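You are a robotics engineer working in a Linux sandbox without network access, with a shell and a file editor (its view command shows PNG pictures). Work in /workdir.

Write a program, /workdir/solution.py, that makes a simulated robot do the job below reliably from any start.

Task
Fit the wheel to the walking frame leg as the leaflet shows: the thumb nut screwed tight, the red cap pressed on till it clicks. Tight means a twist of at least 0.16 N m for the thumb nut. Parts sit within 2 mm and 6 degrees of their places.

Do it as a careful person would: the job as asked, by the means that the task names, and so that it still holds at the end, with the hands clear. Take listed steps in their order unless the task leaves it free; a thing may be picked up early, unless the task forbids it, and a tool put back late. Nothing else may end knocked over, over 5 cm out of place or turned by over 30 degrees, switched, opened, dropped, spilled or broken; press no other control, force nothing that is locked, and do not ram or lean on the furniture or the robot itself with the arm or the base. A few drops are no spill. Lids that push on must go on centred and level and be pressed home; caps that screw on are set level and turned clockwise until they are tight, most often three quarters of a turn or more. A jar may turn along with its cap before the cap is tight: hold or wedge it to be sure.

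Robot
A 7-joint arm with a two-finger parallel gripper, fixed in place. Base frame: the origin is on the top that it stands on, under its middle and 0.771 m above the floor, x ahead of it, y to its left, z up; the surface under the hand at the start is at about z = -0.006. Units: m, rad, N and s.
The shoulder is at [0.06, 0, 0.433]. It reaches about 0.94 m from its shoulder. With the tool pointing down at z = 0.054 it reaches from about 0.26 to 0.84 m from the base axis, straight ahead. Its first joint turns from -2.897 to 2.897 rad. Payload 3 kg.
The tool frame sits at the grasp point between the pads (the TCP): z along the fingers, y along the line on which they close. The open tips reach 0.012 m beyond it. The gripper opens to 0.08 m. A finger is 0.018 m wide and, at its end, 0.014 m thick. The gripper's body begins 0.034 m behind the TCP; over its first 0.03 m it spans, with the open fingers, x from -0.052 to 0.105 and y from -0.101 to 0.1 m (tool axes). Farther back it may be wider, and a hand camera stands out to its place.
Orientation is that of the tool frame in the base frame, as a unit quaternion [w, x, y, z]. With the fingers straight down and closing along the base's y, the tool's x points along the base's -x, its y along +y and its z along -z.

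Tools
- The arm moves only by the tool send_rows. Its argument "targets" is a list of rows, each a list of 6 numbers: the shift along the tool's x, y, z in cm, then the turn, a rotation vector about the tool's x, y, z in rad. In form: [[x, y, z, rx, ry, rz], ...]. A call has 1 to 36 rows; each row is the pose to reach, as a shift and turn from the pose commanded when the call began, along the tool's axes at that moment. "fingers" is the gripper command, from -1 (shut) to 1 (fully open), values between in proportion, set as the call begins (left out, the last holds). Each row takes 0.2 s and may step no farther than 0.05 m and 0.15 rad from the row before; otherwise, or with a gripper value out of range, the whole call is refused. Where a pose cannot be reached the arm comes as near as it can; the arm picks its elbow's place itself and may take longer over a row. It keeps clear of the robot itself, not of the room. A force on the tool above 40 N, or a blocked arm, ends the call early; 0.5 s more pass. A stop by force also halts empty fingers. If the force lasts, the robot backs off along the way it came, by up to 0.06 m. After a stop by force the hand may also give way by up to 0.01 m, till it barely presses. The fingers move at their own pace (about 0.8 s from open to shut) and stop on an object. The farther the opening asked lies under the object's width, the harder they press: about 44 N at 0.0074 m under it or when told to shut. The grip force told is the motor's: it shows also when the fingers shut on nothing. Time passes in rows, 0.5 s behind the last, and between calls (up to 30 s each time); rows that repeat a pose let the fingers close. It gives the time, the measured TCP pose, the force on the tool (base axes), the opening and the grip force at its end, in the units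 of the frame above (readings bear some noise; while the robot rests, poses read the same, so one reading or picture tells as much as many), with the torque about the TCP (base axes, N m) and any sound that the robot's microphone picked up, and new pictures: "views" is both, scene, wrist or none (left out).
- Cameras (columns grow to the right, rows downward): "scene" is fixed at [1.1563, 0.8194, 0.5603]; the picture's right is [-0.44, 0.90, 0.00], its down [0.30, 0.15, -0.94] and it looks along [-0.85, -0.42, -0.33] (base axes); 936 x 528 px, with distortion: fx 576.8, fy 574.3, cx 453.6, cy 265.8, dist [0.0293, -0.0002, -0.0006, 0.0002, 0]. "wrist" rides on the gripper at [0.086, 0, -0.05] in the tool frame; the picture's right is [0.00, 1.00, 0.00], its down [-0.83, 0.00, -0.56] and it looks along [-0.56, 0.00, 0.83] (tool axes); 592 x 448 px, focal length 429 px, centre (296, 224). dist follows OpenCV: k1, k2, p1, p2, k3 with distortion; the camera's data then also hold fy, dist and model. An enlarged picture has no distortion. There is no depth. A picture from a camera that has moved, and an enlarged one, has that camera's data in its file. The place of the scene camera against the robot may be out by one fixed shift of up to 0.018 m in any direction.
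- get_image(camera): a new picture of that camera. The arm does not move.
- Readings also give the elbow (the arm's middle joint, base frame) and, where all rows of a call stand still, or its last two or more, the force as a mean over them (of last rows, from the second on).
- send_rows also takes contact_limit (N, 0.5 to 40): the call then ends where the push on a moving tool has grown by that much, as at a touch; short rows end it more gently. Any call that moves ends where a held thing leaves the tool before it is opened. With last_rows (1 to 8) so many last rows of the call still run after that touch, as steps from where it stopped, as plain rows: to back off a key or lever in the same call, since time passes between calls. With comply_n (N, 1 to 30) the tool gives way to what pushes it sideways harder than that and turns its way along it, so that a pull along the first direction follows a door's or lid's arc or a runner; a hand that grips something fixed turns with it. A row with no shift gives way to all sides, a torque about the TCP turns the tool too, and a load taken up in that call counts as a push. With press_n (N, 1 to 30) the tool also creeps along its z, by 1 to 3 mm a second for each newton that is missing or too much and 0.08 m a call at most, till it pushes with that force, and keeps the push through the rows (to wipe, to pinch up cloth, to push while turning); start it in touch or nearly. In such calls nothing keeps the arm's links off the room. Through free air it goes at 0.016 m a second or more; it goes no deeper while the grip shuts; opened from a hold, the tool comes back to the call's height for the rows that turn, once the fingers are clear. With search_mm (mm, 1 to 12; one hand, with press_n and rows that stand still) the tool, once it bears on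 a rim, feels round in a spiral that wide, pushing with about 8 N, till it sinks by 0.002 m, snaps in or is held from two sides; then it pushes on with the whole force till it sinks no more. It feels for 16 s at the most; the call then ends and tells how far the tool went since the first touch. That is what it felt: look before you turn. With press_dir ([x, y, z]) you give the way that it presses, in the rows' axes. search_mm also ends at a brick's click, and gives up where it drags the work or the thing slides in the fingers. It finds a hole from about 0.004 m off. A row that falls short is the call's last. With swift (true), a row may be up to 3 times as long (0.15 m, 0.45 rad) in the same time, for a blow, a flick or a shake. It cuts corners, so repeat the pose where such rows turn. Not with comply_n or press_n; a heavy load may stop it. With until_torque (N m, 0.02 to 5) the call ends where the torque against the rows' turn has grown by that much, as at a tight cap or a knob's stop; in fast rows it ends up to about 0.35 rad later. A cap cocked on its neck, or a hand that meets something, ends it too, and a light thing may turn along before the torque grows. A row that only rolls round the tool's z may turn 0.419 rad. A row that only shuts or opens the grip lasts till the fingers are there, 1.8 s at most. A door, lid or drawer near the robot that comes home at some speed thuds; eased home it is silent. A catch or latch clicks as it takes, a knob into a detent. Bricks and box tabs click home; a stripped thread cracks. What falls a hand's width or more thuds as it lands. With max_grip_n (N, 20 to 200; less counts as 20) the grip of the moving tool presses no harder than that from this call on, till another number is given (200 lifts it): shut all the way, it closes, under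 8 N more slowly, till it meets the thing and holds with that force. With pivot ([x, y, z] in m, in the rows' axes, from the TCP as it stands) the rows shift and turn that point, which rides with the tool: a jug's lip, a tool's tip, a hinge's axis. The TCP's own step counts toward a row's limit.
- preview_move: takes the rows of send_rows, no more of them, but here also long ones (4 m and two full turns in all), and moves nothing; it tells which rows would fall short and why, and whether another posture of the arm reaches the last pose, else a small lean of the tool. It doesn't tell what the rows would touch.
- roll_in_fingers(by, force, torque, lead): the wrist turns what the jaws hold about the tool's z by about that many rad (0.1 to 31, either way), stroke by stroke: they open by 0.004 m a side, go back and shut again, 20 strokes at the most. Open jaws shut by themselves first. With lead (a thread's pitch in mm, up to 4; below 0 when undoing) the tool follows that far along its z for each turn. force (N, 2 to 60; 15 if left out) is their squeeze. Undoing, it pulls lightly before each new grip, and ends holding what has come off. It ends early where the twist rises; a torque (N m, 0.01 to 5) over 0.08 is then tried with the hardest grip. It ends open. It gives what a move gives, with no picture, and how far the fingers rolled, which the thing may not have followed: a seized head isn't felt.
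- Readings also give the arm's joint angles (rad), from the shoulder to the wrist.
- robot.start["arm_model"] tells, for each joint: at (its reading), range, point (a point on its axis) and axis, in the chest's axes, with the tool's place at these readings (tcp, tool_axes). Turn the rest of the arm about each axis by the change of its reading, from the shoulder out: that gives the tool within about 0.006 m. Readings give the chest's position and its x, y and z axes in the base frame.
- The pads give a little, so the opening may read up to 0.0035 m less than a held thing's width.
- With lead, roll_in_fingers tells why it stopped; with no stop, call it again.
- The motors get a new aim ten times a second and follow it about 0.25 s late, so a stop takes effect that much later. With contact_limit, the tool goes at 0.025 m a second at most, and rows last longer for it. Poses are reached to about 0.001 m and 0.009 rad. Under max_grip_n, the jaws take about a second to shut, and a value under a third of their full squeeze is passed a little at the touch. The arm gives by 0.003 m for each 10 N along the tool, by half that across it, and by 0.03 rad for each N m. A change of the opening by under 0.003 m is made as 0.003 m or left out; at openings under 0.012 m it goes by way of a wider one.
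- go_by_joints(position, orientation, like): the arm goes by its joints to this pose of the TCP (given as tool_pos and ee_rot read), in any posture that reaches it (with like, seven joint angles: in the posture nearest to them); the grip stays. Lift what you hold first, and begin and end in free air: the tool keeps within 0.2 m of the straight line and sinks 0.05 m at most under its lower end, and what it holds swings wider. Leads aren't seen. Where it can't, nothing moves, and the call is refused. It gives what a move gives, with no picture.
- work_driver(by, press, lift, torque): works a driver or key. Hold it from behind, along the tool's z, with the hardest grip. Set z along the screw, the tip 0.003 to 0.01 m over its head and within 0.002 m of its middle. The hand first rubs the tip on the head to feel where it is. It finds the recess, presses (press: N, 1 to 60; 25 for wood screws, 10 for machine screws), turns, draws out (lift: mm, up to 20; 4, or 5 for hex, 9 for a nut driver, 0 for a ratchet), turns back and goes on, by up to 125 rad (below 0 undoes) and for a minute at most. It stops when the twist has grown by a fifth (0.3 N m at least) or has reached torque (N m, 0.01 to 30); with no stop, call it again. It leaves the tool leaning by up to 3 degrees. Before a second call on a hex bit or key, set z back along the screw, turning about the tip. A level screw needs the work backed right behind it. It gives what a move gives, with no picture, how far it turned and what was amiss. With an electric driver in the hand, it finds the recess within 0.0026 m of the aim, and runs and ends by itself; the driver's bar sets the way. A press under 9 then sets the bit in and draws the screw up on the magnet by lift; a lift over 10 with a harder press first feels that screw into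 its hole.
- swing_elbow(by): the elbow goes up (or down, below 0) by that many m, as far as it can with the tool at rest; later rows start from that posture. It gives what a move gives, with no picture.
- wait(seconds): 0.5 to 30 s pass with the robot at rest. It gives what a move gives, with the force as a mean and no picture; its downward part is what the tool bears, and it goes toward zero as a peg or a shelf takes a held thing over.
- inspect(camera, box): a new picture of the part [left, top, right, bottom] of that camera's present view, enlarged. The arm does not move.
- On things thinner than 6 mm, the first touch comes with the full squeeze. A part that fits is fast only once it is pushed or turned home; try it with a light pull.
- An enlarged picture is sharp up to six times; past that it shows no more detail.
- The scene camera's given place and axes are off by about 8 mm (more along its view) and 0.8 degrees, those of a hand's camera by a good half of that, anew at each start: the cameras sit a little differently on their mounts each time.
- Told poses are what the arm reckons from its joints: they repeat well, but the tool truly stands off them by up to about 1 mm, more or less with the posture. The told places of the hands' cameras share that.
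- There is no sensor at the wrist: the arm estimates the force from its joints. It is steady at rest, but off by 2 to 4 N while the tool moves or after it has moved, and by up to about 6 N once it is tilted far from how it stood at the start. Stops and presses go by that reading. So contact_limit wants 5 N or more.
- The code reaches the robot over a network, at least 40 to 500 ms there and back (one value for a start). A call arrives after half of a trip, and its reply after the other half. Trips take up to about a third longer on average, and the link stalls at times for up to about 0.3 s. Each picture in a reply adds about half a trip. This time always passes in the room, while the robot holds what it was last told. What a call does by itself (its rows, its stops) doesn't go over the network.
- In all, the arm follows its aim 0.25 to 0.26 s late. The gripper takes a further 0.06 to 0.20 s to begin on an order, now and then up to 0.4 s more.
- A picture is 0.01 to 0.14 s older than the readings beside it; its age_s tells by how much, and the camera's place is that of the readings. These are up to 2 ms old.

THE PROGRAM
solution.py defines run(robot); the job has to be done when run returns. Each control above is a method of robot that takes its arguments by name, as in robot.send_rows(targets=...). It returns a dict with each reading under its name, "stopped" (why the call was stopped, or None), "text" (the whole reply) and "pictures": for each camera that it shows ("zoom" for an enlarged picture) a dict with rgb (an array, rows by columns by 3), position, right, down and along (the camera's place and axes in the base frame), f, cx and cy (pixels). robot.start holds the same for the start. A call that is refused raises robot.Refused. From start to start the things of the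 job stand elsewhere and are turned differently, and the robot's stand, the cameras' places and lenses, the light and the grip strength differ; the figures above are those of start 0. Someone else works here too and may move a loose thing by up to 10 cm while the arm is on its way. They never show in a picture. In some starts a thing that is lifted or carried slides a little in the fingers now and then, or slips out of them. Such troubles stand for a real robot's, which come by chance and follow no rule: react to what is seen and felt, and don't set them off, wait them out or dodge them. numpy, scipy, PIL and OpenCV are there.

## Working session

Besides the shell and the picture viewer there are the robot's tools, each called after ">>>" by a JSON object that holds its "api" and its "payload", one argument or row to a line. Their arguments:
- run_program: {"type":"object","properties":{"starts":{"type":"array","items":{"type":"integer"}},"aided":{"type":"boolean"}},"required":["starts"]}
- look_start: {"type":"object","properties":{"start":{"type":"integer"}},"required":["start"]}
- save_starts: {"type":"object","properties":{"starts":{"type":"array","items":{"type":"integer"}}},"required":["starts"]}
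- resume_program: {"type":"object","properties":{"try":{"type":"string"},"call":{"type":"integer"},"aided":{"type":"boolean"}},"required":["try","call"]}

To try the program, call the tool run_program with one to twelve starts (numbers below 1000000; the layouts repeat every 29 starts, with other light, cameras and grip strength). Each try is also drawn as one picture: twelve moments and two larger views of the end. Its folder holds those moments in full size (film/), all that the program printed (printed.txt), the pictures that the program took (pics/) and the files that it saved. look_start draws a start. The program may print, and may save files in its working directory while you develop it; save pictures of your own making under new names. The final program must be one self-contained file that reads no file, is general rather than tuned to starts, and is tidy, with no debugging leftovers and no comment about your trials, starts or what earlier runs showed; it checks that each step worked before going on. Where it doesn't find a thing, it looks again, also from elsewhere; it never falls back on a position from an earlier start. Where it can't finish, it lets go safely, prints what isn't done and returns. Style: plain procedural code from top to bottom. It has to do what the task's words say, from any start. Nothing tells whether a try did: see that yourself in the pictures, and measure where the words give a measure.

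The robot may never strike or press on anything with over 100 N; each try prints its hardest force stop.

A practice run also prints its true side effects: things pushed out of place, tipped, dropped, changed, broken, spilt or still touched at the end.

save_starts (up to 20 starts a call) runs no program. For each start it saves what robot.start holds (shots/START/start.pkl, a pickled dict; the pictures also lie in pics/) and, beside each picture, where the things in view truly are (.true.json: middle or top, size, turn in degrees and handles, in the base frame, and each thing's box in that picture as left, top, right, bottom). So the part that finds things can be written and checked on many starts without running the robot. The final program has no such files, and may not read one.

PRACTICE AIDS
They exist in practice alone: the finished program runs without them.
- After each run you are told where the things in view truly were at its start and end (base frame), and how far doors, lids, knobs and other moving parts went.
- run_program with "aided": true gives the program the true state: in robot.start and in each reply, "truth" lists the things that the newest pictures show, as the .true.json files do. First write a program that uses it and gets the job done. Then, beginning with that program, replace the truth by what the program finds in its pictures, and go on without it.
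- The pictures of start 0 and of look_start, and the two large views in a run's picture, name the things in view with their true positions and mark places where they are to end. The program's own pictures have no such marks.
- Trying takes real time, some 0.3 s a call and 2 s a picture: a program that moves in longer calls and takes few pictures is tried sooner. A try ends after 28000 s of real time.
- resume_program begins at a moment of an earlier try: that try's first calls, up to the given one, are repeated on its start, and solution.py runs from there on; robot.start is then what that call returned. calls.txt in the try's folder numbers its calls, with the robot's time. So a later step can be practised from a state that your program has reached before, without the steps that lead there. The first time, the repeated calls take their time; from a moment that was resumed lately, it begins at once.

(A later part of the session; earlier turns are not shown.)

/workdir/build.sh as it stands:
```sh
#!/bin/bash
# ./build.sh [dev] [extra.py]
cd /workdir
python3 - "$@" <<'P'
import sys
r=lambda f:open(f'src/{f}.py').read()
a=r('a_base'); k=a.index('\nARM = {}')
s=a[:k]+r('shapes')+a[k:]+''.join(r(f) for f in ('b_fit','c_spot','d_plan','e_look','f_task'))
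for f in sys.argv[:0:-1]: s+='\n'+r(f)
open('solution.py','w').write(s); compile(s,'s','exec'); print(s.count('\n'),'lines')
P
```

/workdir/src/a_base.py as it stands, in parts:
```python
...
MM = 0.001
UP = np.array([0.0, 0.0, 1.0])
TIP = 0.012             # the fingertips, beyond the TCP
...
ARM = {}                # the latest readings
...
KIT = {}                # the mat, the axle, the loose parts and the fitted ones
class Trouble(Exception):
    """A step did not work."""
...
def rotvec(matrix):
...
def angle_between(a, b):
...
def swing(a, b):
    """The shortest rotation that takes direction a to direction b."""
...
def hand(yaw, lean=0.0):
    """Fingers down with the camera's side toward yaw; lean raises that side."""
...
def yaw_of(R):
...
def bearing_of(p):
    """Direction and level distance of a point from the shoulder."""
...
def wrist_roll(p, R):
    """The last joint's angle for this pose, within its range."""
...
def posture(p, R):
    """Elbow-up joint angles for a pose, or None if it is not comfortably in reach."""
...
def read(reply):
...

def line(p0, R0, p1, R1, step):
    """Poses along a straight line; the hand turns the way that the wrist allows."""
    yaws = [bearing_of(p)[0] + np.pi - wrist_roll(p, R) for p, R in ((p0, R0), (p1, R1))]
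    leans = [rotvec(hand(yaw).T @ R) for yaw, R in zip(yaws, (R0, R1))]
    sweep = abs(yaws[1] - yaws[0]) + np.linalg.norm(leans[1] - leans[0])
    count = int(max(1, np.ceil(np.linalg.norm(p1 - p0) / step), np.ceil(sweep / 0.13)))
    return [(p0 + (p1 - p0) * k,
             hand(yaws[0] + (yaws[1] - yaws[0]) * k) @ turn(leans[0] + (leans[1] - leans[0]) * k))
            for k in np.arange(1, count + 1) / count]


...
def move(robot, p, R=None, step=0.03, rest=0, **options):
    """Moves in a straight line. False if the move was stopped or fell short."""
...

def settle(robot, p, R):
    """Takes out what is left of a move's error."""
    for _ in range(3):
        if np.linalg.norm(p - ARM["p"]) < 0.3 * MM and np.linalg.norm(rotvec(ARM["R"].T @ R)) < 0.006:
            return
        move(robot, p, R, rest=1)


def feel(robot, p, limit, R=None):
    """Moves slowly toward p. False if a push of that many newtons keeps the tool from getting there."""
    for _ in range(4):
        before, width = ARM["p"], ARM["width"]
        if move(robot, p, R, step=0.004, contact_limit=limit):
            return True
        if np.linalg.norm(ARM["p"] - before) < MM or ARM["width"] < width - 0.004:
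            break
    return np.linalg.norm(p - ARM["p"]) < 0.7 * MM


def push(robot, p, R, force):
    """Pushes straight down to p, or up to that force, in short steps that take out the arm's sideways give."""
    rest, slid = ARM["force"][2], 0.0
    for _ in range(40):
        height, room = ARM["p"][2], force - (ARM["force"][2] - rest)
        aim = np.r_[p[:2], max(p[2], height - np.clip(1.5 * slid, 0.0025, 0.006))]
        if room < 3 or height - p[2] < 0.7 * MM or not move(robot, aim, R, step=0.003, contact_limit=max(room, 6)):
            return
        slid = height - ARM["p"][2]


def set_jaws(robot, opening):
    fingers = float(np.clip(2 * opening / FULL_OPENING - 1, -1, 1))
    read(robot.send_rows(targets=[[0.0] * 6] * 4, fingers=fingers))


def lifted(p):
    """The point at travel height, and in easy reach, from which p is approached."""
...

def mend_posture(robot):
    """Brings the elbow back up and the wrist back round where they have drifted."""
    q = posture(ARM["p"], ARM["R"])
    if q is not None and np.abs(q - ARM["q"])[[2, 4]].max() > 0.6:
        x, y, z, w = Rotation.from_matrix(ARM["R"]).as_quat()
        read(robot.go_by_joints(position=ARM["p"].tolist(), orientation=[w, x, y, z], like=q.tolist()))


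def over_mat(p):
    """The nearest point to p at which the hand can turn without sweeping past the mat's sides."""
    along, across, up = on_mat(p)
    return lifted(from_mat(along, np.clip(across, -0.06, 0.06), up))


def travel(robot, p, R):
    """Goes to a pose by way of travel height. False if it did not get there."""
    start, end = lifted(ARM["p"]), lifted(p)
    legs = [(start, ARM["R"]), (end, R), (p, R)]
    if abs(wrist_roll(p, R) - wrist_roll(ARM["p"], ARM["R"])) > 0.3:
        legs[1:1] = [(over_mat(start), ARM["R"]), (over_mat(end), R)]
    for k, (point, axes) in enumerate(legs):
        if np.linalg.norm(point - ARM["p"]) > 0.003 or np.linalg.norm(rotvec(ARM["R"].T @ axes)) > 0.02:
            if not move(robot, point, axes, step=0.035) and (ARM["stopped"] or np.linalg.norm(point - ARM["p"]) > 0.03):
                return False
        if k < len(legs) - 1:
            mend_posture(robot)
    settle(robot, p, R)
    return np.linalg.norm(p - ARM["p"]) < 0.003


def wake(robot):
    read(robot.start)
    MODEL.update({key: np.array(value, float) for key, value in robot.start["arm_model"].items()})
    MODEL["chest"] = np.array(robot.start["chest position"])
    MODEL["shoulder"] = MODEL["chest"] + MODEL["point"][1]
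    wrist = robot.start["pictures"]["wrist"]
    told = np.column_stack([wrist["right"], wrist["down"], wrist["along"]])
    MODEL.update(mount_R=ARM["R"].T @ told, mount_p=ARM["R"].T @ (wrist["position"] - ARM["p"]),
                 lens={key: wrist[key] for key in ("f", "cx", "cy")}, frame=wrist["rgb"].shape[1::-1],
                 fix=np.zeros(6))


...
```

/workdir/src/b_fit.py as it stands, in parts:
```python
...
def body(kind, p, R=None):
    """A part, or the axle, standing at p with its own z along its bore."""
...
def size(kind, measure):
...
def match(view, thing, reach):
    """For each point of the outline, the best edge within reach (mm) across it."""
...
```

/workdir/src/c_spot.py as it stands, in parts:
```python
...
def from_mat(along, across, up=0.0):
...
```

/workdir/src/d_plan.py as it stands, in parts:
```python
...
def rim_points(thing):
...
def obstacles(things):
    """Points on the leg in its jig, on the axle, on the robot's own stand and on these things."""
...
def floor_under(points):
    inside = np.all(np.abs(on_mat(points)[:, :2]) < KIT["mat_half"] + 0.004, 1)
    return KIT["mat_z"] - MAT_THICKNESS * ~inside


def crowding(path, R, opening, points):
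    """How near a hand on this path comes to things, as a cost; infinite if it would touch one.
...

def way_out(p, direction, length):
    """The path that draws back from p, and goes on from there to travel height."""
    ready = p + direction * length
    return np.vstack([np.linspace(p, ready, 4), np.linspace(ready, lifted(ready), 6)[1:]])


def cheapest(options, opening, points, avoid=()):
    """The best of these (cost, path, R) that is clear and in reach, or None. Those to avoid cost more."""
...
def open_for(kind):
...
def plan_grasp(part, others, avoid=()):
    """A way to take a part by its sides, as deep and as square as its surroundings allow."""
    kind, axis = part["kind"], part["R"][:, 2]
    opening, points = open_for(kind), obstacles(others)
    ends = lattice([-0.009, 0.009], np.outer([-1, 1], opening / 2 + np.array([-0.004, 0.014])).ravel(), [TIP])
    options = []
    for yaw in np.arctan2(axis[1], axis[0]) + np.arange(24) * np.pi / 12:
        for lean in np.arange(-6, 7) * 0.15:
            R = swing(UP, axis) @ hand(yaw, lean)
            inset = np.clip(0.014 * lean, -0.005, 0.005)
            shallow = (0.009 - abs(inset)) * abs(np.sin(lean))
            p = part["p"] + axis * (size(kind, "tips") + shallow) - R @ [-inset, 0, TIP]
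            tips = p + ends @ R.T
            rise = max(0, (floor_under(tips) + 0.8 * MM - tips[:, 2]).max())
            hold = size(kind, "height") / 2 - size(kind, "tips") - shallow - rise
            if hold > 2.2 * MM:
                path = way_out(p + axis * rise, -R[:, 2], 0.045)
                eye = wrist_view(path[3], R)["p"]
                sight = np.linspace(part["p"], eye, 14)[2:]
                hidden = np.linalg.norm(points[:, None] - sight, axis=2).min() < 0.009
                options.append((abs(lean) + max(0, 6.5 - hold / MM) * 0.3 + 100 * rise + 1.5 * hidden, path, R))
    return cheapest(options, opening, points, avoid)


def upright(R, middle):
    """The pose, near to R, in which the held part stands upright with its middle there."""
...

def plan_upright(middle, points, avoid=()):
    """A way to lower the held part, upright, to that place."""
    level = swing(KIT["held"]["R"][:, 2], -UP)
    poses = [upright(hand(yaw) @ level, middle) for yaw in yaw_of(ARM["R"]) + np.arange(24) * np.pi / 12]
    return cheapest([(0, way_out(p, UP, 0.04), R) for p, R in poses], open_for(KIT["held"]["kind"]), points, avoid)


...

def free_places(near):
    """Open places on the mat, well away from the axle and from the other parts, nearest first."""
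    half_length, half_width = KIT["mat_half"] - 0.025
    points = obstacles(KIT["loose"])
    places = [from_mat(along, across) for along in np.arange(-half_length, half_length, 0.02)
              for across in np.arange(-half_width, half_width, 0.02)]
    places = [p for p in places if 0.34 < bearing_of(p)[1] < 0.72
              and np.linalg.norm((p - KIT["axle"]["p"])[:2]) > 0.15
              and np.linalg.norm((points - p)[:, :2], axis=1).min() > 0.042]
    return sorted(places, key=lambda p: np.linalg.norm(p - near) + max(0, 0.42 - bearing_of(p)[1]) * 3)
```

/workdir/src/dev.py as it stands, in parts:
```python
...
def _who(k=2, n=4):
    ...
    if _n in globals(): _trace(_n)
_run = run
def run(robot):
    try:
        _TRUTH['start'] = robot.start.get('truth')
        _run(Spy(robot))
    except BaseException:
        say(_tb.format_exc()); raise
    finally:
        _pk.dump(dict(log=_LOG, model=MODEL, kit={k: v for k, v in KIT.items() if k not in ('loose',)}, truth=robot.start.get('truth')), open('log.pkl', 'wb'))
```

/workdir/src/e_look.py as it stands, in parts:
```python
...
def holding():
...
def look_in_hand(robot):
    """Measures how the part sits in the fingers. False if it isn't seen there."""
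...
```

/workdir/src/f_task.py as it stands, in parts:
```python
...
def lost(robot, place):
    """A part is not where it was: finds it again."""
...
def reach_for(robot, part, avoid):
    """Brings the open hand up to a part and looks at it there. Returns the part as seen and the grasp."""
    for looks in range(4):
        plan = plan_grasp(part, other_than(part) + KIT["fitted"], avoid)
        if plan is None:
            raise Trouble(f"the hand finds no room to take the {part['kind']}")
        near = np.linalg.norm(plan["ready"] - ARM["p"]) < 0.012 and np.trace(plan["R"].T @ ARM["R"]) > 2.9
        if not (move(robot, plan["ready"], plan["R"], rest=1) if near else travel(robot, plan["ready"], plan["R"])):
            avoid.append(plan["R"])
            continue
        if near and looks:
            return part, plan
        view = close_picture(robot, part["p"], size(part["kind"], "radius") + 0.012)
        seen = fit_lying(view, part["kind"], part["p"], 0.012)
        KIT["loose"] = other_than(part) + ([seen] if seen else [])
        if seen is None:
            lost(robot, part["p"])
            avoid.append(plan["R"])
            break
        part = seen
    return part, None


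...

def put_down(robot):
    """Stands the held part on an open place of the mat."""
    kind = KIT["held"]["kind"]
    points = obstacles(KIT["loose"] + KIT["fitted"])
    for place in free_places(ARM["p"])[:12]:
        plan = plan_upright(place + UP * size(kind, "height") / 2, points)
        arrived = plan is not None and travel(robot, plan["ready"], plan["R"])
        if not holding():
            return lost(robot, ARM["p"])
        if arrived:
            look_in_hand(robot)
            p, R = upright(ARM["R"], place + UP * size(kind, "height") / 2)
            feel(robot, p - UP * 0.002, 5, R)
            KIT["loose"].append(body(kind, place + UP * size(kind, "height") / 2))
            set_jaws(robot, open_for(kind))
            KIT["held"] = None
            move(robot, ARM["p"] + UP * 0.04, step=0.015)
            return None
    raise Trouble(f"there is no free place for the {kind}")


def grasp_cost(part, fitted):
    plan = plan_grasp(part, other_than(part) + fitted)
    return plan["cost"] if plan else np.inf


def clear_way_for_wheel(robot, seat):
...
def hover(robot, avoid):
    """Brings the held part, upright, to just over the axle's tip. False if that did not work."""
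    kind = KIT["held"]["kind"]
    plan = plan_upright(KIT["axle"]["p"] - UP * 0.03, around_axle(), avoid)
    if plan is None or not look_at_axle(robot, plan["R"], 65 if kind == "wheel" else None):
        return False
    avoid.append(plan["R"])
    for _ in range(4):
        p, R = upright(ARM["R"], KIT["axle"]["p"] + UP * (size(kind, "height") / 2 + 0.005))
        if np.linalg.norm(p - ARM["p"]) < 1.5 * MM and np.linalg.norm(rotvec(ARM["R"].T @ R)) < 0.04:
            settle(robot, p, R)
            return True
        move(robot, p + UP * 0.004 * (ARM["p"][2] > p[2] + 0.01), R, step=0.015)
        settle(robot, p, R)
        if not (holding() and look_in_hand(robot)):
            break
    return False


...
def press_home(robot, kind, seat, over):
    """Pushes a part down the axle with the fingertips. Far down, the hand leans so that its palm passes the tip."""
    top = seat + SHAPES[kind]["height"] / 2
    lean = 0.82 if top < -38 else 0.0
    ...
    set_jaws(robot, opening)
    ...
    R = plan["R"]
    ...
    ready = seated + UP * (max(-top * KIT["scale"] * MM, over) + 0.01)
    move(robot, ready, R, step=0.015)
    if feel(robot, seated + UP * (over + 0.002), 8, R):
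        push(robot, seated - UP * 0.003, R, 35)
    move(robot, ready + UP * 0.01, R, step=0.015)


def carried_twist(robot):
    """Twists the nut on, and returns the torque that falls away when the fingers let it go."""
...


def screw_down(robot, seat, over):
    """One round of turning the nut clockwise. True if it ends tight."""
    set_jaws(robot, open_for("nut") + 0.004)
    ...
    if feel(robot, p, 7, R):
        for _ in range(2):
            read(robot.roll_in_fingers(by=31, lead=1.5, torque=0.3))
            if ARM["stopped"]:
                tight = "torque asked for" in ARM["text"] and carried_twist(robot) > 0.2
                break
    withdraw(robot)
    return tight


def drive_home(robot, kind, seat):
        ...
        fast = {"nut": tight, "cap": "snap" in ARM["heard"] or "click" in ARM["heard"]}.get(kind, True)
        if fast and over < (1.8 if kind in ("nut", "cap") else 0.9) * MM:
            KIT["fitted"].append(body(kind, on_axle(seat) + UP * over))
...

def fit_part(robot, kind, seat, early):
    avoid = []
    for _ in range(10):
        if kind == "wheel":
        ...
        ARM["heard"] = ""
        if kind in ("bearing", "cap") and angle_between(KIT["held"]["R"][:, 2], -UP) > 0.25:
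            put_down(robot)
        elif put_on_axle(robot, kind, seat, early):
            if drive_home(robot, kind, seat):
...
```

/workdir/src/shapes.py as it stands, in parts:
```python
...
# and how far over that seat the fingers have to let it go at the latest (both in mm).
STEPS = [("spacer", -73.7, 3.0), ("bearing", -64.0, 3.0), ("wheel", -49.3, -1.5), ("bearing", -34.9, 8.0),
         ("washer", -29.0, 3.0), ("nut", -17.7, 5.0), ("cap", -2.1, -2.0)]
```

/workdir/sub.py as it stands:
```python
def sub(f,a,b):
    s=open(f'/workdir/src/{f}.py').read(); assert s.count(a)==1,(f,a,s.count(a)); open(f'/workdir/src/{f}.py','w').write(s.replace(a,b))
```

```bash
cd /workdir && ./sh.sh 012_start0 -c 275 291 q | grep '#' | cut -c1-190; grep -c go_by runs/012*/out.txt; for r in 0 2 3; do python3 - <<E
import re,collections
t=0;c=collections.Counter();n=collections.Counter()
for l in open('runs/012_start$r/out.txt'):
    m=re.match(r'  #\d+ (\S+) (\S+) t=([\d.]+)',l)
    if m:
        w=m[2].split('<'); k=w[1] if w[0]=='move' and len(w)>1 else w[0]; c[k]+=float(m[3])-t; n[k]+=1; t=float(m[3])
print({k:(round(v),n[k]) for k,v in c.most_common()})
E
done
```

```text
  #275 move<reach_for<pick<fit_part t=355.7 [0.296, 0.2314, 0.0557] F [0.7, -1.4, -0.6] Mz 0.14 q [1.21, 0.65, -0.4, 2.79, -0.35, -0.35, 1.67] w 0.0339 {} 
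  #276 move<feel<pick<fit_part t=358.8 [0.3027, 0.23, 0.0119] F [-0.2, -0.9, 0.1] Mz 0.14 q [1.16, 0.82, -0.35, 2.69, -0.33, -0.44, 1.67] w 0.0339 {'lim': 7} 
  #277 set_jaws<pick<fit_part t=360.5 [0.3027, 0.23, 0.0119] F [-0.3, -1.1, 0.1] Mz 0.13 q [1.16, 0.82, -0.35, 2.69, -0.33, -0.44, 1.67] w 0.0231 {'fingers': -1.0} 
  #278 move<pick<fit_part t=361.8 [0.3034, 0.2294, 0.017] F [-1.0, -0.6, -0.9] Mz -0.02 q [1.16, 0.8, -0.35, 2.7, -0.33, -0.43, 1.66] w 0.0231 {} 
  #279 move<pick<fit_part t=363.1 [0.2956, 0.2316, 0.0601] F [0.2, 0.5, -3.0] Mz 0.05 q [1.2, 0.62, -0.39, 2.8, -0.33, -0.34, 1.64] w 0.0231 {} 
  #280 picture 46 close_picture<look_in_hand<pick<fit_part
  #281 move<travel<put_down<fit_part t=365.2 [0.3163, 0.2511, 0.164] F [-0.4, -0.7, -2.0] Mz 0.14 q [1.32, 0.16, -0.56, 2.87, -0.36, 0.05, 1.56] w 0.0227 {} 
  #282 move<travel<put_down<fit_part t=366.3 [0.2769, 0.288, 0.1629] F [0.0, -0.9, -1.5] Mz 0.21 q [1.48, 0.17, -0.56, 2.85, -0.36, 0.08, 1.72] w 0.0227 {} 
  #283 move<travel<put_down<fit_part t=370.8 [0.2777, 0.2885, 0.1631] F [0.9, -1.0, -1.4] Mz 0.11 q [-0.32, 0.38, 0.88, 2.8, -0.99, 0.09, -0.29] w 0.0227 {} 
  #284 move<travel<put_down<fit_part t=375.2 [0.277, 0.2873, 0.1636] F [-0.3, -0.3, 0.1] Mz 0.15 q [-0.53, 0.86, 1.28, 2.55, -1.05, 1.04, -2.36] w 0.0227 {} 
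  #285 go_by_ mend_posture<travel<put_down<fit_part t=377.3 [0.2155, 0.2005, 0.114] F [-0.4, -1.9, -1.0] Mz 0.05 q [-0.14, 0.38, 0.76, 2.87, -0.81, 0.42, -2.47] w 0.0 {} heard: thud / stoppe
  #286 move<travel<put_down<fit_part t=378.8 [0.2928, 0.2766, 0.1627] F [-0.7, -1.1, -1.5] Mz 0.2 q [-0.24, 0.4, 1.0, 2.61, -0.58, 0.71, -2.73] w 0.0 {} 
  #287 go_by_ mend_posture<travel<put_down<fit_part t=381.4 [0.2929, 0.2762, 0.1627] F [-0.1, -1.2, -1.0] Mz 0.02 q [0.8, 0.2, 0.06, 2.64, -0.01, 0.61, -3.14] w 0.0 {} 
  #288 move<travel<put_down<fit_part t=382.9 [0.2919, 0.276, 0.0537] F [-0.1, 0.8, -1.6] Mz 0.22 q [0.83, 0.56, 0.03, 2.54, -0.04, 0.34, -3.12] w 0.0 {} 
  #289 move<settle<travel<put_down t=384.1 [0.2933, 0.2755, 0.055] F [-0.3, 0.2, -1.5] Mz 0.17 q [0.84, 0.56, 0.02, 2.54, -0.05, 0.35, -3.11] w 0.0 {} 
  #290 move<settle<travel<put_down t=385.2 [0.2918, 0.276, 0.0538] F [0.0, 0.4, -1.7] Mz 0.15 q [0.84, 0.56, 0.02, 2.54, -0.05, 0.35, -3.11] w 0.0 {} 
  #291 move<settle<travel<put_down t=386.4 [0.2928, 0.2757, 0.0538] F [0.5, 0.0, -1.7] Mz 0.15 q [0.83, 0.56, 0.03, 2.54, -0.04, 0.34, -3.12] w 0.0 {} 
runs/012_start0/out.txt:2
runs/012_start1/out.txt:7
runs/012_start2/out.txt:1
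runs/012_start3/out.txt:4
{'travel': (174, 93), 'settle': (151, 134), 'push': (70, 69), 'set_jaws': (59, 25), 'feel': (55, 22), 'press_home': (20, 12), 'pick': (15, 12), 'reach_for': (12, 6), 'hover': (9, 5), 'withdraw': (7, 4), 'mend_posture': (5, 2), 'let_go': (2, 1), 'put_down': (1, 1), 'survey': (1, 1)}
{'screw_down': (199, 11), 'settle': (176, 171), 'travel': (155, 93), 'set_jaws': (68, 34), 'feel': (57, 26), 'push': (42, 44), 'withdraw': (15, 11), 'carried_twist': (14, 12), 'pick': (13, 12), 'reach_for': (10, 6), 'hover': (9, 6), 'press_home': (6, 4), 'mend_posture': (2, 1), 'let_go': (1, 1), 'survey': (1, 1)}
{'travel': (168, 86), 'settle': (117, 105), 'set_jaws': (55, 24), 'feel': (49, 18), 'push': (27, 26), 'pick': (17, 14), 'reach_for': (13, 7), 'mend_posture': (9, 4), 'hover': (5, 3), 'withdraw': (5, 3), 'put_down': (4, 3), 'press_home': (4, 2), 'survey': (1, 1), 'let_go': (1, 1)}
```

```bash
cd /workdir && cat > /tmp/e.py <<'E'
exec(open('/workdir/sub.py').read())
s=open('/workdir/src/a_base.py').read()
a=s.index('def settle('); b=s.index('def feel(')
s=s[:a]+'''def settle(robot, p, R):
    """Takes out what is left of a move's error across the vertical."""
    for _ in range(3):
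        if np.linalg.norm((p - ARM["p"]) * [1, 1, 0.3]) > 0.5 * MM or turned_from(R) > 0.012:
            move(robot, p, R, rest=1)


'''+s[b:]
a=s.index('def push('); b=s.index('def set_jaws(')
s=s[:a]+'''def push(robot, p, R, force):
    """Pushes straight down to p, or up to that force, in short steps that take out the arm's give.
    It ends with the arm unstrained, and tells how hard it pushed at last."""
    rest, slid, strain = ARM["force"][2], 0.0, np.zeros(3)
    for _ in range(40):
        height, load = ARM["p"][2], ARM["force"][2] - rest
        if load > force - 3 or height - p[2] < 0.7 * MM:
            break
        aim = np.r_[p[:2], max(p[2], height - np.clip(1.5 * slid, 0.0025, 0.006))]
        if not move(robot, aim, R, step=0.003, contact_limit=float(max(force - load, 6))):
            return force
        slid, strain = height - ARM["p"][2], strain + aim - ARM["p"]
    move(robot, ARM["p"] - strain, step=0.004)
    return load


'''+s[b:]
s=s.replace("[[0.0] * 6] * 4, fingers","[[0.0] * 6] * 2, fingers")
a=s.index('def mend_posture('); b=s.index('def over_mat(')
s=s[:a]+'''def sweep(robot, p, R):
    """A move through free air. Long ones go by the joints, which keeps the elbow up and the wrist round."""
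    q = posture(p, R)
    if q is None or np.abs(q - ARM["q"]).max() < 0.35:
        return move(robot, p, R, step=0.035)
    x, y, z, w = Rotation.from_matrix(R).as_quat()
    try:
        read(robot.go_by_joints(position=p.tolist(), orientation=[w, x, y, z], like=q.tolist()))
    except robot.Refused:
        return move(robot, p, R, step=0.035)
    return not ARM["stopped"]


'''+s[b:]
a=s.index('def travel('); b=s.index('def wake(')
s=s[:a]+'''def travel(robot, p, R):
    """Goes to a pose: straight if it is near and the way is clear, else at travel height. False if it failed."""
    start, end = lifted(ARM["p"]), lifted(p)
    legs = [(move, start, ARM["R"]), (sweep, end, R), (move, p, R)]
    if short_cut(p, R):
        legs = legs[2:]
    elif abs(wrist_roll(p, R) - wrist_roll(ARM["p"], ARM["R"])) > 0.3:
        legs[1:2] = [(sweep, over_mat(start), ARM["R"]), (sweep, over_mat(end), R), (sweep, end, R)]
    for go, point, axes in legs:
        if np.linalg.norm(point - ARM["p"]) > 0.004 or turned_from(axes) > 0.03:
            if not go(robot, point, axes) and (ARM["stopped"] or np.linalg.norm(point - ARM["p"]) > 0.03):
                return False
    return np.linalg.norm(p - ARM["p"]) < 0.008 and turned_from(R) < 0.06


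'''+s[b:]
s=s.replace('''def line(p0''','''def turned_from(R):
    return np.linalg.norm(rotvec(ARM["R"].T @ R))


def line(p0''')
open('/workdir/src/a_base.py','w').write(s)

sub('d_plan','''KIT["mat_half"] + 0.004, 1)''','''KIT["mat_half"] - MM, 1)''')
sub('d_plan','''def way_out(''','''def short_cut(p, R):
    """Whether a pose is so near, and the way there so open, that the hand need not rise first."""
    near = np.linalg.norm(p - ARM["p"]) < 0.2 and abs(wrist_roll(p, R) - wrist_roll(ARM["p"], ARM["R"])) < 0.6
    if not (near and KIT["calibrated"]) or min(p[2], ARM["p"][2]) < KIT["mat_z"] + 0.04:
        return False
    path, points = np.linspace(p, ARM["p"], 12), obstacles(KIT["loose"] + KIT["fitted"])
    wide = KIT["held"] is not None and KIT["held"]["kind"] == "wheel"
    return not wide and all(crowding(path, axes, ARM["width"], points + UP * 0.008) < 0.5 for axes in (R, ARM["R"]))


def way_out(''')
sub('d_plan','''    kind, axis = part["kind"], part["R"][:, 2]
''','''    kind, axis = part["kind"], part["R"][:, 2]
    lowest = floor_under(rim_points(part)).min() + size(kind, "height") / 2
    middle = part["p"] + UP * max(0, lowest - part["p"][2])
''')
sub('d_plan','''p = part["p"] + axis * (size(kind, "tips") + shallow)''','''p = middle + axis * (size(kind, "tips") + shallow)''')
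sub('d_plan','''sight = np.linspace(part["p"], eye, 14)[2:]''','''sight = np.linspace(middle, eye, 14)[2:]''')
sub('d_plan','''floor_under(tips) + 0.8 * MM''','''floor_under(tips) + 0.5 * MM''')
sub('d_plan','''max(0, 6.5 - hold / MM) * 0.3 + 100 * rise + 1.5 * hidden''','''max(0, 6.5 - hold / MM) * 0.6 + 100 * rise + 1.5 * hidden''')
sub('d_plan','''def plan_upright(middle, points, avoid=()):
    """A way to lower the held part, upright, to that place."""
    level = swing(KIT["held"]["R"][:, 2], -UP)
    poses = [upright(hand(yaw) @ level, middle) for yaw in yaw_of(ARM["R"]) + np.arange(24) * np.pi / 12]
    return cheapest([(0, way_out(p, UP, 0.04), R) for p, R in poses], open_for(KIT["held"]["kind"]), points, avoid)
''','''def plan_upright(middles, points, avoid=()):
    """A way to lower the held part, upright, to one of these places; the nearer the better."""
    level = swing(KIT["held"]["R"][:, 2], -UP)
    poses = [upright(hand(yaw) @ level, middle) for middle in middles
             for yaw in yaw_of(ARM["R"]) + np.arange(24) * np.pi / 12]
    options = [(3 * np.linalg.norm(p - ARM["p"]) + 0.2 * turned_from(R), way_out(p, UP, 0.04), R) for p, R in poses]
    return cheapest(options, open_for(KIT["held"]["kind"]), points, avoid)
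''')
s=open('/workdir/src/d_plan.py').read()
a=s.index('def free_places(')
s=s[:a]+'''def free_places(radius):
    """Open places on the mat, well away from the axle and from the other parts; those near the hand first."""
    half_length, half_width = KIT["mat_half"] - radius - 0.008
    points = obstacles(KIT["loose"])
    places = [from_mat(along, across) for along in np.linspace(-half_length, half_length, 30)
              for across in np.linspace(-half_width, half_width, 10)]
    places = [p for p in places if 0.3 < bearing_of(p)[1] < 0.76
              and np.linalg.norm((p - KIT["axle"]["p"])[:2]) > 0.14
              and np.linalg.norm((points - p)[:, :2], axis=1).min() > radius + 0.02]
    return sorted(places, key=lambda p: np.linalg.norm(p - ARM["p"]))
'''
open('/workdir/src/d_plan.py','w').write(s)

s=open('/workdir/src/f_task.py').read()
a=s.index('def put_down('); b=s.index('def grasp_cost(')
s=s[:a]+'''def put_down(robot):
    """Stands the held part on an open place of the mat."""
    kind, avoid = KIT["held"]["kind"], []
    middles = [place + UP * size(kind, "height") / 2 for place in free_places(size(kind, "radius"))[:30]]
    for _ in range(3):
        plan = plan_upright(middles, obstacles(KIT["loose"] + KIT["fitted"]), avoid)
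        if plan is None:
            break
        middle = plan["p"] + plan["R"] @ KIT["held"]["p"]
        arrived = travel(robot, plan["ready"], plan["R"])
        if not holding():
            return lost(robot, ARM["p"])
        if arrived:
            look_in_hand(robot)
            p, R = upright(ARM["R"], middle)
            feel(robot, p - UP * 0.002, 5, R)
            KIT["loose"].append(body(kind, middle))
            set_jaws(robot, open_for(kind))
            KIT["held"] = None
            move(robot, ARM["p"] + UP * 0.045, step=0.015)
            return None
        avoid.append(plan["R"])
    raise Trouble(f"there is no free place for the {kind}")


'''+s[b:]
a=s.index('def carried_twist('); b=s.index('def screw_down(')
s=s[:a]+s[b:]
open('/workdir/src/f_task.py','w').write(s)
sub('f_task','''        for _ in range(2):
            read(robot.roll_in_fingers(by=31, lead=1.5, torque=0.3))
            if ARM["stopped"]:
                tight = "torque asked for" in ARM["text"] and carried_twist(robot) > 0.2
                break
''','''        for _ in range(6):
            rolled = read(robot.roll_in_fingers(by=31, lead=1.5, torque=0.3))["fingers rolled"]
            resisted = "torque asked for" in ARM["text"]
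            tight = resisted and abs(rolled) < 0.3
            if tight or ARM["stopped"] and not resisted:
                break
''')
sub('f_task','''"""One round of turning the nut clockwise. True if it ends tight."""''','''"""Turns the nut clockwise. True if it ends so tight that a fresh grip meets the full torque at once."""''')
sub('f_task','plan_upright(KIT["axle"]["p"] - UP * 0.03,','plan_upright([KIT["axle"]["p"] - UP * 0.03],')
sub('f_task','''np.linalg.norm(rotvec(ARM["R"].T @ R)) < 0.04''','''turned_from(R) < 0.04''')
sub('f_task','''        move(robot, p + UP * 0.004 * (ARM["p"][2] > p[2] + 0.01), R, step=0.015)
        settle(robot, p, R)
''','''        move(robot, p, R, step=0.012, rest=1)
''')
sub('f_task','''        if kind in ("bearing", "cap") and angle_between(KIT["held"]["R"][:, 2], -UP) > 0.25:
            put_down(robot)
''','''        if not regrasped and poor_hold():
            put_down(robot)
            regrasped = True
''')
sub('f_task','''def fit_part(robot, kind, seat, early):
    avoid = []
''','''def poor_hold():
    """Whether the part hangs by its very top, or too askew to take a push."""
    kind, middle, axis = KIT["held"]["kind"], KIT["held"]["p"], KIT["held"]["R"][:, 2]
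    hold = TIP - middle[2] + size(kind, "height") / 2
    return hold < 4.5 * MM or kind in ("bearing", "cap") and angle_between(axis, -UP) > 0.25


def fit_part(robot, kind, seat, early):
    avoid, regrasped = [], False
''')
sub('f_task','np.trace(plan["R"].T @ ARM["R"]) > 2.9','turned_from(plan["R"]) < 0.3')
sub('f_task','''move(robot, ready + UP * 0.01, R, step=0.015)''','''move(robot, ready, R, step=0.015)''')
sub('shapes','("bearing", -64.0, 3.0), ("wheel", -49.3, -1.5), ("bearing", -34.9, 8.0)','("bearing", -63.7, 3.0), ("wheel", -49.8, -1.5), ("bearing", -34.0, 7.0)')
sub('f_task','else 0.9) * MM','else 1.1) * MM')
sub('dev','''_run = run
''','''_PLANS = []
_plan_grasp = plan_grasp
def plan_grasp(part, others, avoid=()):
    lite = lambda t: {k: v for k, v in t.items() if k != 'view'}
    r = _plan_grasp(part, others, avoid)
    _PLANS.append(dict(part=lite(part), others=[lite(o) for o in others], avoid=list(avoid), arm=dict(ARM), result=r, pic=len(_LOG), who=_who()))
    return r
_run = run
''')
sub('dev','dict(log=_LOG,','dict(log=_LOG, plans=_PLANS,')
E
python3 /tmp/e.py && ./build.sh dev && python3 -c "
import pickle; print(pickle.load(open('shots/1/start.pkl','rb')).keys())"; grep -h 'fingers rolled' runs/00[5-9]*/printed.txt runs/00[5-9]*/out.txt 2>/dev/null | head -3 | cut -c1-600
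```

```text
1407 lines
dict_keys(['stopped', 'text', 'clock', 'tool_pos', 'ee_rot', 'contact_force', 'moment', 'grip_width', 'gripper_force', 'joint angles', 'elbow', 'chest position', 'chest axes', 'pictures', 'arm_model'])
roll t=109.0 [0.5256, 0.0201, 0.0771] F [-0.7, 0.4, 0.5] M [-0.07, 0.0, -0.07] w 0.0 22.7 STOP the jaws are shut, and hold nothing mean force: [-0.65, 0.43, 0.53] / stops so far: 1, the hardest at 48 N / fingers rolled: 0.0 / strokes: 0 / stopped: the jaws are shut, and hold nothing
roll t=244.9 [0.5257, 0.0188, 0.1063] F [-0.3, 0.6, 0.6] M [-0.06, -0.03, -0.02] q [0.28, 0.5, -0.17, 2.44, 0.44, 0.23, -0.79] w 0.0483 0.1  mean force: [-0.32, 0.62, 0.62] / fingers rolled: 12.008 / strokes: 6
roll t=288.1 [0.5264, 0.0186, 0.1034] F [-0.2, 0.0, 0.7] M [-0.02, 0.09, 0.09] q [0.58, 0.57, -0.41, 2.39, 0.83, 0.3, 1.52] w 0.0483 0.0  mean force: [-0.14, -0.13, 0.7] / fingers rolled: 12.008 / strokes: 5
```

```bash
cd /workdir && python3 - <<'E'
exec(open('/workdir/sub.py').read())
sub('f_task','''            rolled = read(robot.roll_in_fingers(by=31, lead=1.5, torque=0.3))["fingers rolled"]
            resisted = "torque asked for" in ARM["text"]
            tight = resisted and abs(rolled) < 0.3
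''','''            read(robot.roll_in_fingers(by=31, lead=1.5, torque=0.3))
            resisted = "torque asked for" in ARM["text"]
            tight = resisted and abs(float(ARM["text"].partition("fingers rolled:")[2].split()[0])) < 0.3
''')
E
./build.sh dev
```

```text
1407 lines
```

>>> {"api": "run_program", "payload": {
  "starts": [0,1,3,4],
  "aided": true
}}

```text
start 0: the program ran to its end; ended at 689 s after 387 calls; force stops 0; side effects: none; picture: runs/013_start0/film.png
truly, at the start (base frame, m): walking frame leg middle [0.19, 0.33, 0.051], turned 51.0 degrees; axle spacer middle [0.328, 0.276, 0.002], turned 38.0 degrees; ball bearing middle [0.259, 0.263, 0.002], turned -92.0 degrees; frame wheel middle [0.443, 0.624, 0.015], turned -35.0 degrees; ball bearing middle [0.3, 0.232, 0.0], turned 43.0 degrees; thick washer middle [0.408, 0.441, 0.007], turned 51.0 degrees; thumb nut middle [0.393, 0.366, 0.005], turned 123.0 degrees; axle cap middle [0.49, 0.504, 0.005], turned -29.0 degrees; crusher lever middle [0.142, 0.571, 0.138], turned to 80.0 degrees (shut 0.0, open 80.0); wheel jig middle [0.297, 0.41, 0.007], turned 51.0 degrees; tablet crusher middle [0.188, 0.628, 0.027], turned 141.0 degrees; left hearing aid middle [0.0, 0.507, 0.003], turned 51.0 degrees; hearing aid dish middle [0.014, 0.525, 0.001], turned 51.0 degrees
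truly, at the end (base frame, m): walking frame leg middle [0.188, 0.329, 0.051], turned 51.0 degrees; frame wheel middle [0.27, 0.43, 0.056], turned -35.0 degrees; ball bearing middle [0.27, 0.43, 0.071], turned 58.0 degrees; thumb nut middle [0.27, 0.429, 0.088], turned -154.0 degrees; axle cap middle [0.27, 0.429, 0.103], turned -29.0 degrees; crusher lever middle [0.142, 0.571, 0.138], turned to 80.0 degrees (shut 0.0, open 80.0); wheel jig middle [0.297, 0.41, 0.007], turned 51.0 degrees; tablet crusher middle [0.188, 0.628, 0.027], turned 141.0 degrees; hearing aid dish middle [0.014, 0.525, 0.001], turned 51.0 degrees; left hearing aid middle [0.0, 0.507, 0.003], turned 51.0 degrees; tablet middle [0.361, 0.713, 0.001], turned 141.0 degrees; tablet middle [0.33, 0.738, 0.001], turned 141.0 degrees; comb middle [-0.033, 0.357, -0.003], turned 49.0 degrees; sunday lid middle [0.229, 0.77, 0.018], turned to -0.0 degrees (shut 0.0, open 115.0); tablet middle [0.39, 0.747, 0.001], turned 141.0 degrees; rechargeable battery middle [0.014, 0.667, 0.019], turned 141.0 degrees
truly, parts that move: crusher lever turns from 0 (shut) to 80 (open) degrees: 80 at the start, 80 to 80 on the way, 80 at the end; sunday lid turns from 0 (shut) to 115 (open) degrees: -0 at the start, -0 to -0 on the way, -0 at the end; top hearing drawer slides from 0 (shut) to 380 (open) mm: 47 at the start, 47 to 47 on the way, 47 at the end; top tablet drawer slides from 0 (shut) to 380 (open) mm: 59.3 at the start, 59.3 to 59.3 on the way, 59.3 at the end; saturday lid turns from 0 (shut) to 115 (open) degrees: -0 at the start, -0 to -0 on the way, -0 at the end; friday lid turns from 0 (shut) to 115 (open) degrees: -0 at the start, -0 to -0 on the way, -0 at the end; thursday lid turns from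 0 (shut) to 115 (open) degrees: -0 at the start, -0 to -0 on the way, -0 at the end; wednesday lid turns from 0 (shut) to 115 (open) degrees: -0 at the start, -0 to -0 on the way, -0 at the end
Not done: the axle's tip was not seen. Still to fit: cap.

start 1: the program ran to its end; ended at 581 s after 333 calls; force stops 0; side effects: none; picture: runs/013_start1/film.png
truly, at the start (base frame, m): walking frame leg middle [0.394, 0.029, 0.05], turned -4.0 degrees; axle spacer middle [0.496, -0.094, 0.001], turned -55.0 degrees; ball bearing middle [0.341, -0.082, -0.001], turned 161.0 degrees; frame wheel middle [0.782, -0.003, 0.013], turned 8.0 degrees; ball bearing middle [0.287, -0.06, -0.001], turned -4.0 degrees; thick washer middle [0.615, -0.09, 0.005], turned -4.0 degrees; thumb nut middle [0.614, -0.001, 0.003], turned 162.0 degrees; axle cap middle [0.674, -0.122, 0.003], turned 122.0 degrees; crusher lever middle [0.567, 0.204, 0.136], turned to 80.0 degrees (shut 0.0, open 80.0); right hearing aid middle [0.48, 0.281, 0.001], turned -4.0 degrees; hearing aid dish middle [0.457, 0.283, -0.001], turned -4.0 degrees; rechargeable battery middle [0.573, 0.364, 0.017], turned 86.0 degrees; tablet crusher middle [0.641, 0.199, 0.025], turned 86.0 degrees; hearing aid dryer start button middle [0.542, 0.434, 0.05], slid to -0.0 (shut 0.0, open 0.003); rechargeable battery middle [0.603, 0.362, 0.017], turned 86.0 degrees; hearing aid dryer lid middle [0.513, 0.496, 0.053], turned to -0.0 degrees (shut 0.0, open 105.0)
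truly, at the end (base frame, m): walking frame leg middle [0.391, 0.029, 0.05], turned -4.0 degrees; frame wheel middle [0.523, 0.02, 0.055], turned 8.0 degrees; ball bearing middle [0.523, 0.019, 0.071], turned -5.0 degrees; thick washer middle [0.523, 0.019, 0.077], turned -3.0 degrees; thumb nut middle [0.523, 0.02, 0.087], turned 166.0 degrees; axle cap middle [0.523, 0.02, 0.103], turned 121.0 degrees; crusher lever middle [0.567, 0.204, 0.136], turned to 80.0 degrees (shut 0.0, open 80.0); wheel jig middle [0.524, -0.015, 0.005], turned -4.0 degrees; tablet crusher middle [0.641, 0.199, 0.025], turned 86.0 degrees; right hearing aid middle [0.48, 0.281, 0.001], turned -4.0 degrees; hearing aid dish middle [0.457, 0.283, -0.001], turned -4.0 degrees; tablet middle [0.809, 0.105, -0.002], turned 86.0 degrees; tablet middle [0.812, 0.145, -0.002], turned 86.0 degrees; comb middle [0.292, 0.226, -0.006], turned -6.0 degrees; sunday lid middle [0.781, 0.246, 0.015], turned to -0.0 degrees (shut 0.0, open 115.0); tablet middle [0.854, 0.102, -0.002], turned 86.0 degrees
truly, parts that move: crusher lever turns from 0 (shut) to 80 (open) degrees: 80 at the start, 80 to 80 on the way, 80 at the end; hearing aid dryer start button slides from 0 (shut) to 3 (open) mm: -0 at the start, -0 to -0 on the way, -0 at the end; hearing aid dryer lid turns from 0 (shut) to 105 (open) degrees: -0 at the start, -0 to -0 on the way, -0 at the end; top tablet drawer slides from 0 (shut) to 380 (open) mm: 28.5 at the start, 28.5 to 28.5 on the way, 28.5 at the end; top hearing drawer slides from 0 (shut) to 380 (open) mm: 47 at the start, 47 to 47 on the way, 47 at the end; monday lid turns from 0 (shut) to 115 (open) degrees: -0 at the start, -0 to -0 on the way, -0 at the end; sunday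 lid turns from 0 (shut) to 115 (open) degrees: -0 at the start, -0 to -0 on the way, -0 at the end
Not done: the axle's tip was not seen. Still to fit: cap.

start 3: the program ran to its end; ended at 733 s after 412 calls; force stops 0; side effects: none; picture: runs/013_start3/film.png
truly, at the start (base frame, m): walking frame leg middle [0.152, 0.355, 0.049], turned 56.0 degrees; axle spacer middle [0.294, 0.341, 0.002], turned -9.0 degrees; ball bearing middle [0.228, 0.201, -0.004], turned -25.0 degrees; frame wheel middle [0.452, 0.608, 0.013], turned -22.0 degrees; ball bearing middle [0.246, 0.246, 0.0], turned 123.0 degrees; thick washer middle [0.358, 0.485, 0.006], turned 56.0 degrees; thumb nut middle [0.28, 0.523, 0.004], turned -112.0 degrees; axle cap middle [0.29, 0.451, 0.004], turned 174.0 degrees
truly, at the end (base frame, m): walking frame leg middle [0.152, 0.353, 0.049], turned 56.0 degrees; frame wheel middle [0.223, 0.46, 0.054], turned -22.0 degrees; thumb nut middle [0.223, 0.46, 0.085], turned 55.0 degrees; axle cap middle [0.223, 0.46, 0.101], turned 175.0 degrees; crusher lever middle [0.081, 0.589, 0.137], turned to 80.0 degrees (shut 0.0, open 80.0); wheel jig middle [0.251, 0.444, 0.006], turned 56.0 degrees; tablet crusher middle [0.122, 0.65, 0.026], turned 146.0 degrees; right hearing aid middle [-0.029, 0.55, 0.002], turned 56.0 degrees; hearing aid dish middle [-0.042, 0.531, 0.0], turned 56.0 degrees; left hearing aid middle [-0.054, 0.512, 0.002], turned 56.0 degrees; tablet middle [0.285, 0.751, -0.001], turned 146.0 degrees; tablet middle [0.252, 0.773, -0.001], turned 146.0 degrees; comb middle [-0.073, 0.359, -0.005], turned 54.0 degrees; sunday lid middle [0.148, 0.796, 0.016], turned to -0.0 degrees (shut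 0.0, open 115.0); rechargeable battery middle [-0.056, 0.672, 0.018], turned 146.0 degrees; rechargeable battery middle [-0.039, 0.697, 0.018], turned 146.0 degrees
truly, parts that move: crusher lever turns from 0 (shut) to 80 (open) degrees: 80 at the start, 80 to 80 on the way, 80 at the end; sunday lid turns from 0 (shut) to 115 (open) degrees: -0 at the start, -0 to -0 on the way, -0 at the end; top hearing drawer slides from 0 (shut) to 380 (open) mm: 0 at the start, 0 to 0 on the way, 0 at the end; top tablet drawer slides from 0 (shut) to 380 (open) mm: 0 at the start, 0 to 0 on the way, 0 at the end
Not done: the axle's tip was not seen. Still to fit: cap.

start 4: the program ran to its end; ended at 650 s after 386 calls; force stops 1, the hardest at 42 N; side effects: none; picture: runs/013_start4/film.png
truly, at the start (base frame, m): walking frame leg middle [0.364, 0.019, 0.051], turned -11.0 degrees; axle spacer middle [0.514, 0.056, 0.001], turned 113.0 degrees; ball bearing middle [0.301, -0.107, -0.001], turned 158.0 degrees; frame wheel middle [0.724, -0.063, 0.013], turned -11.0 degrees; ball bearing middle [0.309, 0.122, -0.005], turned -98.0 degrees; thick washer middle [0.576, -0.126, 0.005], turned -11.0 degrees; thumb nut middle [0.667, -0.152, 0.003], turned 143.0 degrees; axle cap middle [0.621, -0.061, 0.002], turned 7.0 degrees; crusher lever middle [0.558, 0.173, 0.135], turned to 80.0 degrees (shut 0.0, open 80.0); tablet crusher middle [0.63, 0.16, 0.024], turned 79.0 degrees; wheel jig middle [0.491, -0.04, 0.005], turned -11.0 degrees; hearing aid dish middle [0.456, 0.264, -0.002], turned -11.0 degrees; left hearing aid middle [0.434, 0.268, 0.0], turned -11.0 degrees; rechargeable battery middle [0.581, 0.332, 0.016], turned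 79.0 degrees; rechargeable battery middle [0.61, 0.327, 0.016], turned 79.0 degrees; sunday lid middle [0.775, 0.193, 0.014], turned to -0.0 degrees (shut 0.0, open 115.0)
truly, at the end (base frame, m): walking frame leg middle [0.361, 0.02, 0.051], turned -11.0 degrees; frame wheel middle [0.495, -0.006, 0.056], turned -11.0 degrees; ball bearing middle [0.495, -0.006, 0.072], turned -97.0 degrees; thumb nut middle [0.495, -0.006, 0.089], turned 71.0 degrees; axle cap middle [0.495, -0.006, 0.106], turned 10.0 degrees; crusher lever middle [0.558, 0.173, 0.135], turned to 80.0 degrees (shut 0.0, open 80.0); wheel jig middle [0.492, -0.04, 0.005], turned -11.0 degrees; tablet crusher middle [0.63, 0.16, 0.024], turned 79.0 degrees; hearing aid dish middle [0.456, 0.264, -0.002], turned -11.0 degrees; left hearing aid middle [0.434, 0.268, 0.0], turned -11.0 degrees; comb middle [0.286, 0.224, -0.006], turned 167.0 degrees; tablet middle [0.788, 0.049, -0.002], turned 79.0 degrees; tablet middle [0.795, 0.089, -0.002], turned 79.0 degrees; rechargeable battery middle [0.581, 0.332, 0.016], turned 79.0 degrees; sunday lid middle [0.775, 0.193, 0.014], turned to -0.0 degrees (shut 0.0, open 115.0); rechargeable battery middle [0.61, 0.327, 0.016], turned 79.0 degrees
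truly, parts that move: crusher lever turns from 0 (shut) to 80 (open) degrees: 80 at the start, 80 to 80 on the way, 80 at the end; sunday lid turns from 0 (shut) to 115 (open) degrees: -0 at the start, -0 to -0 on the way, -0 at the end; top hearing drawer slides from 0 (shut) to 380 (open) mm: 0 at the start, 0 to 0 on the way, 0 at the end; top tablet drawer slides from 0 (shut) to 380 (open) mm: 61.4 at the start, 61.4 to 61.4 on the way, 61.4 at the end; saturday lid turns from 0 (shut) to 115 (open) degrees: -0 at the start, -0 to -0 on the way, -0 at the end; friday lid turns from 0 (shut) to 115 (open) degrees: -0 at the start, -0 to -0 on the way, -0 at the end; thursday lid turns from 0 (shut) to 115 (open) degrees: -0 at the start, -0 to -0 on the way, -0 at the end; wednesday lid turns from 0 (shut) to 115 (open) degrees: -0 at the start, -0 to -0 on the way, -0 at the end
Not done: the axle's tip was not seen. Still to fit: cap.
```

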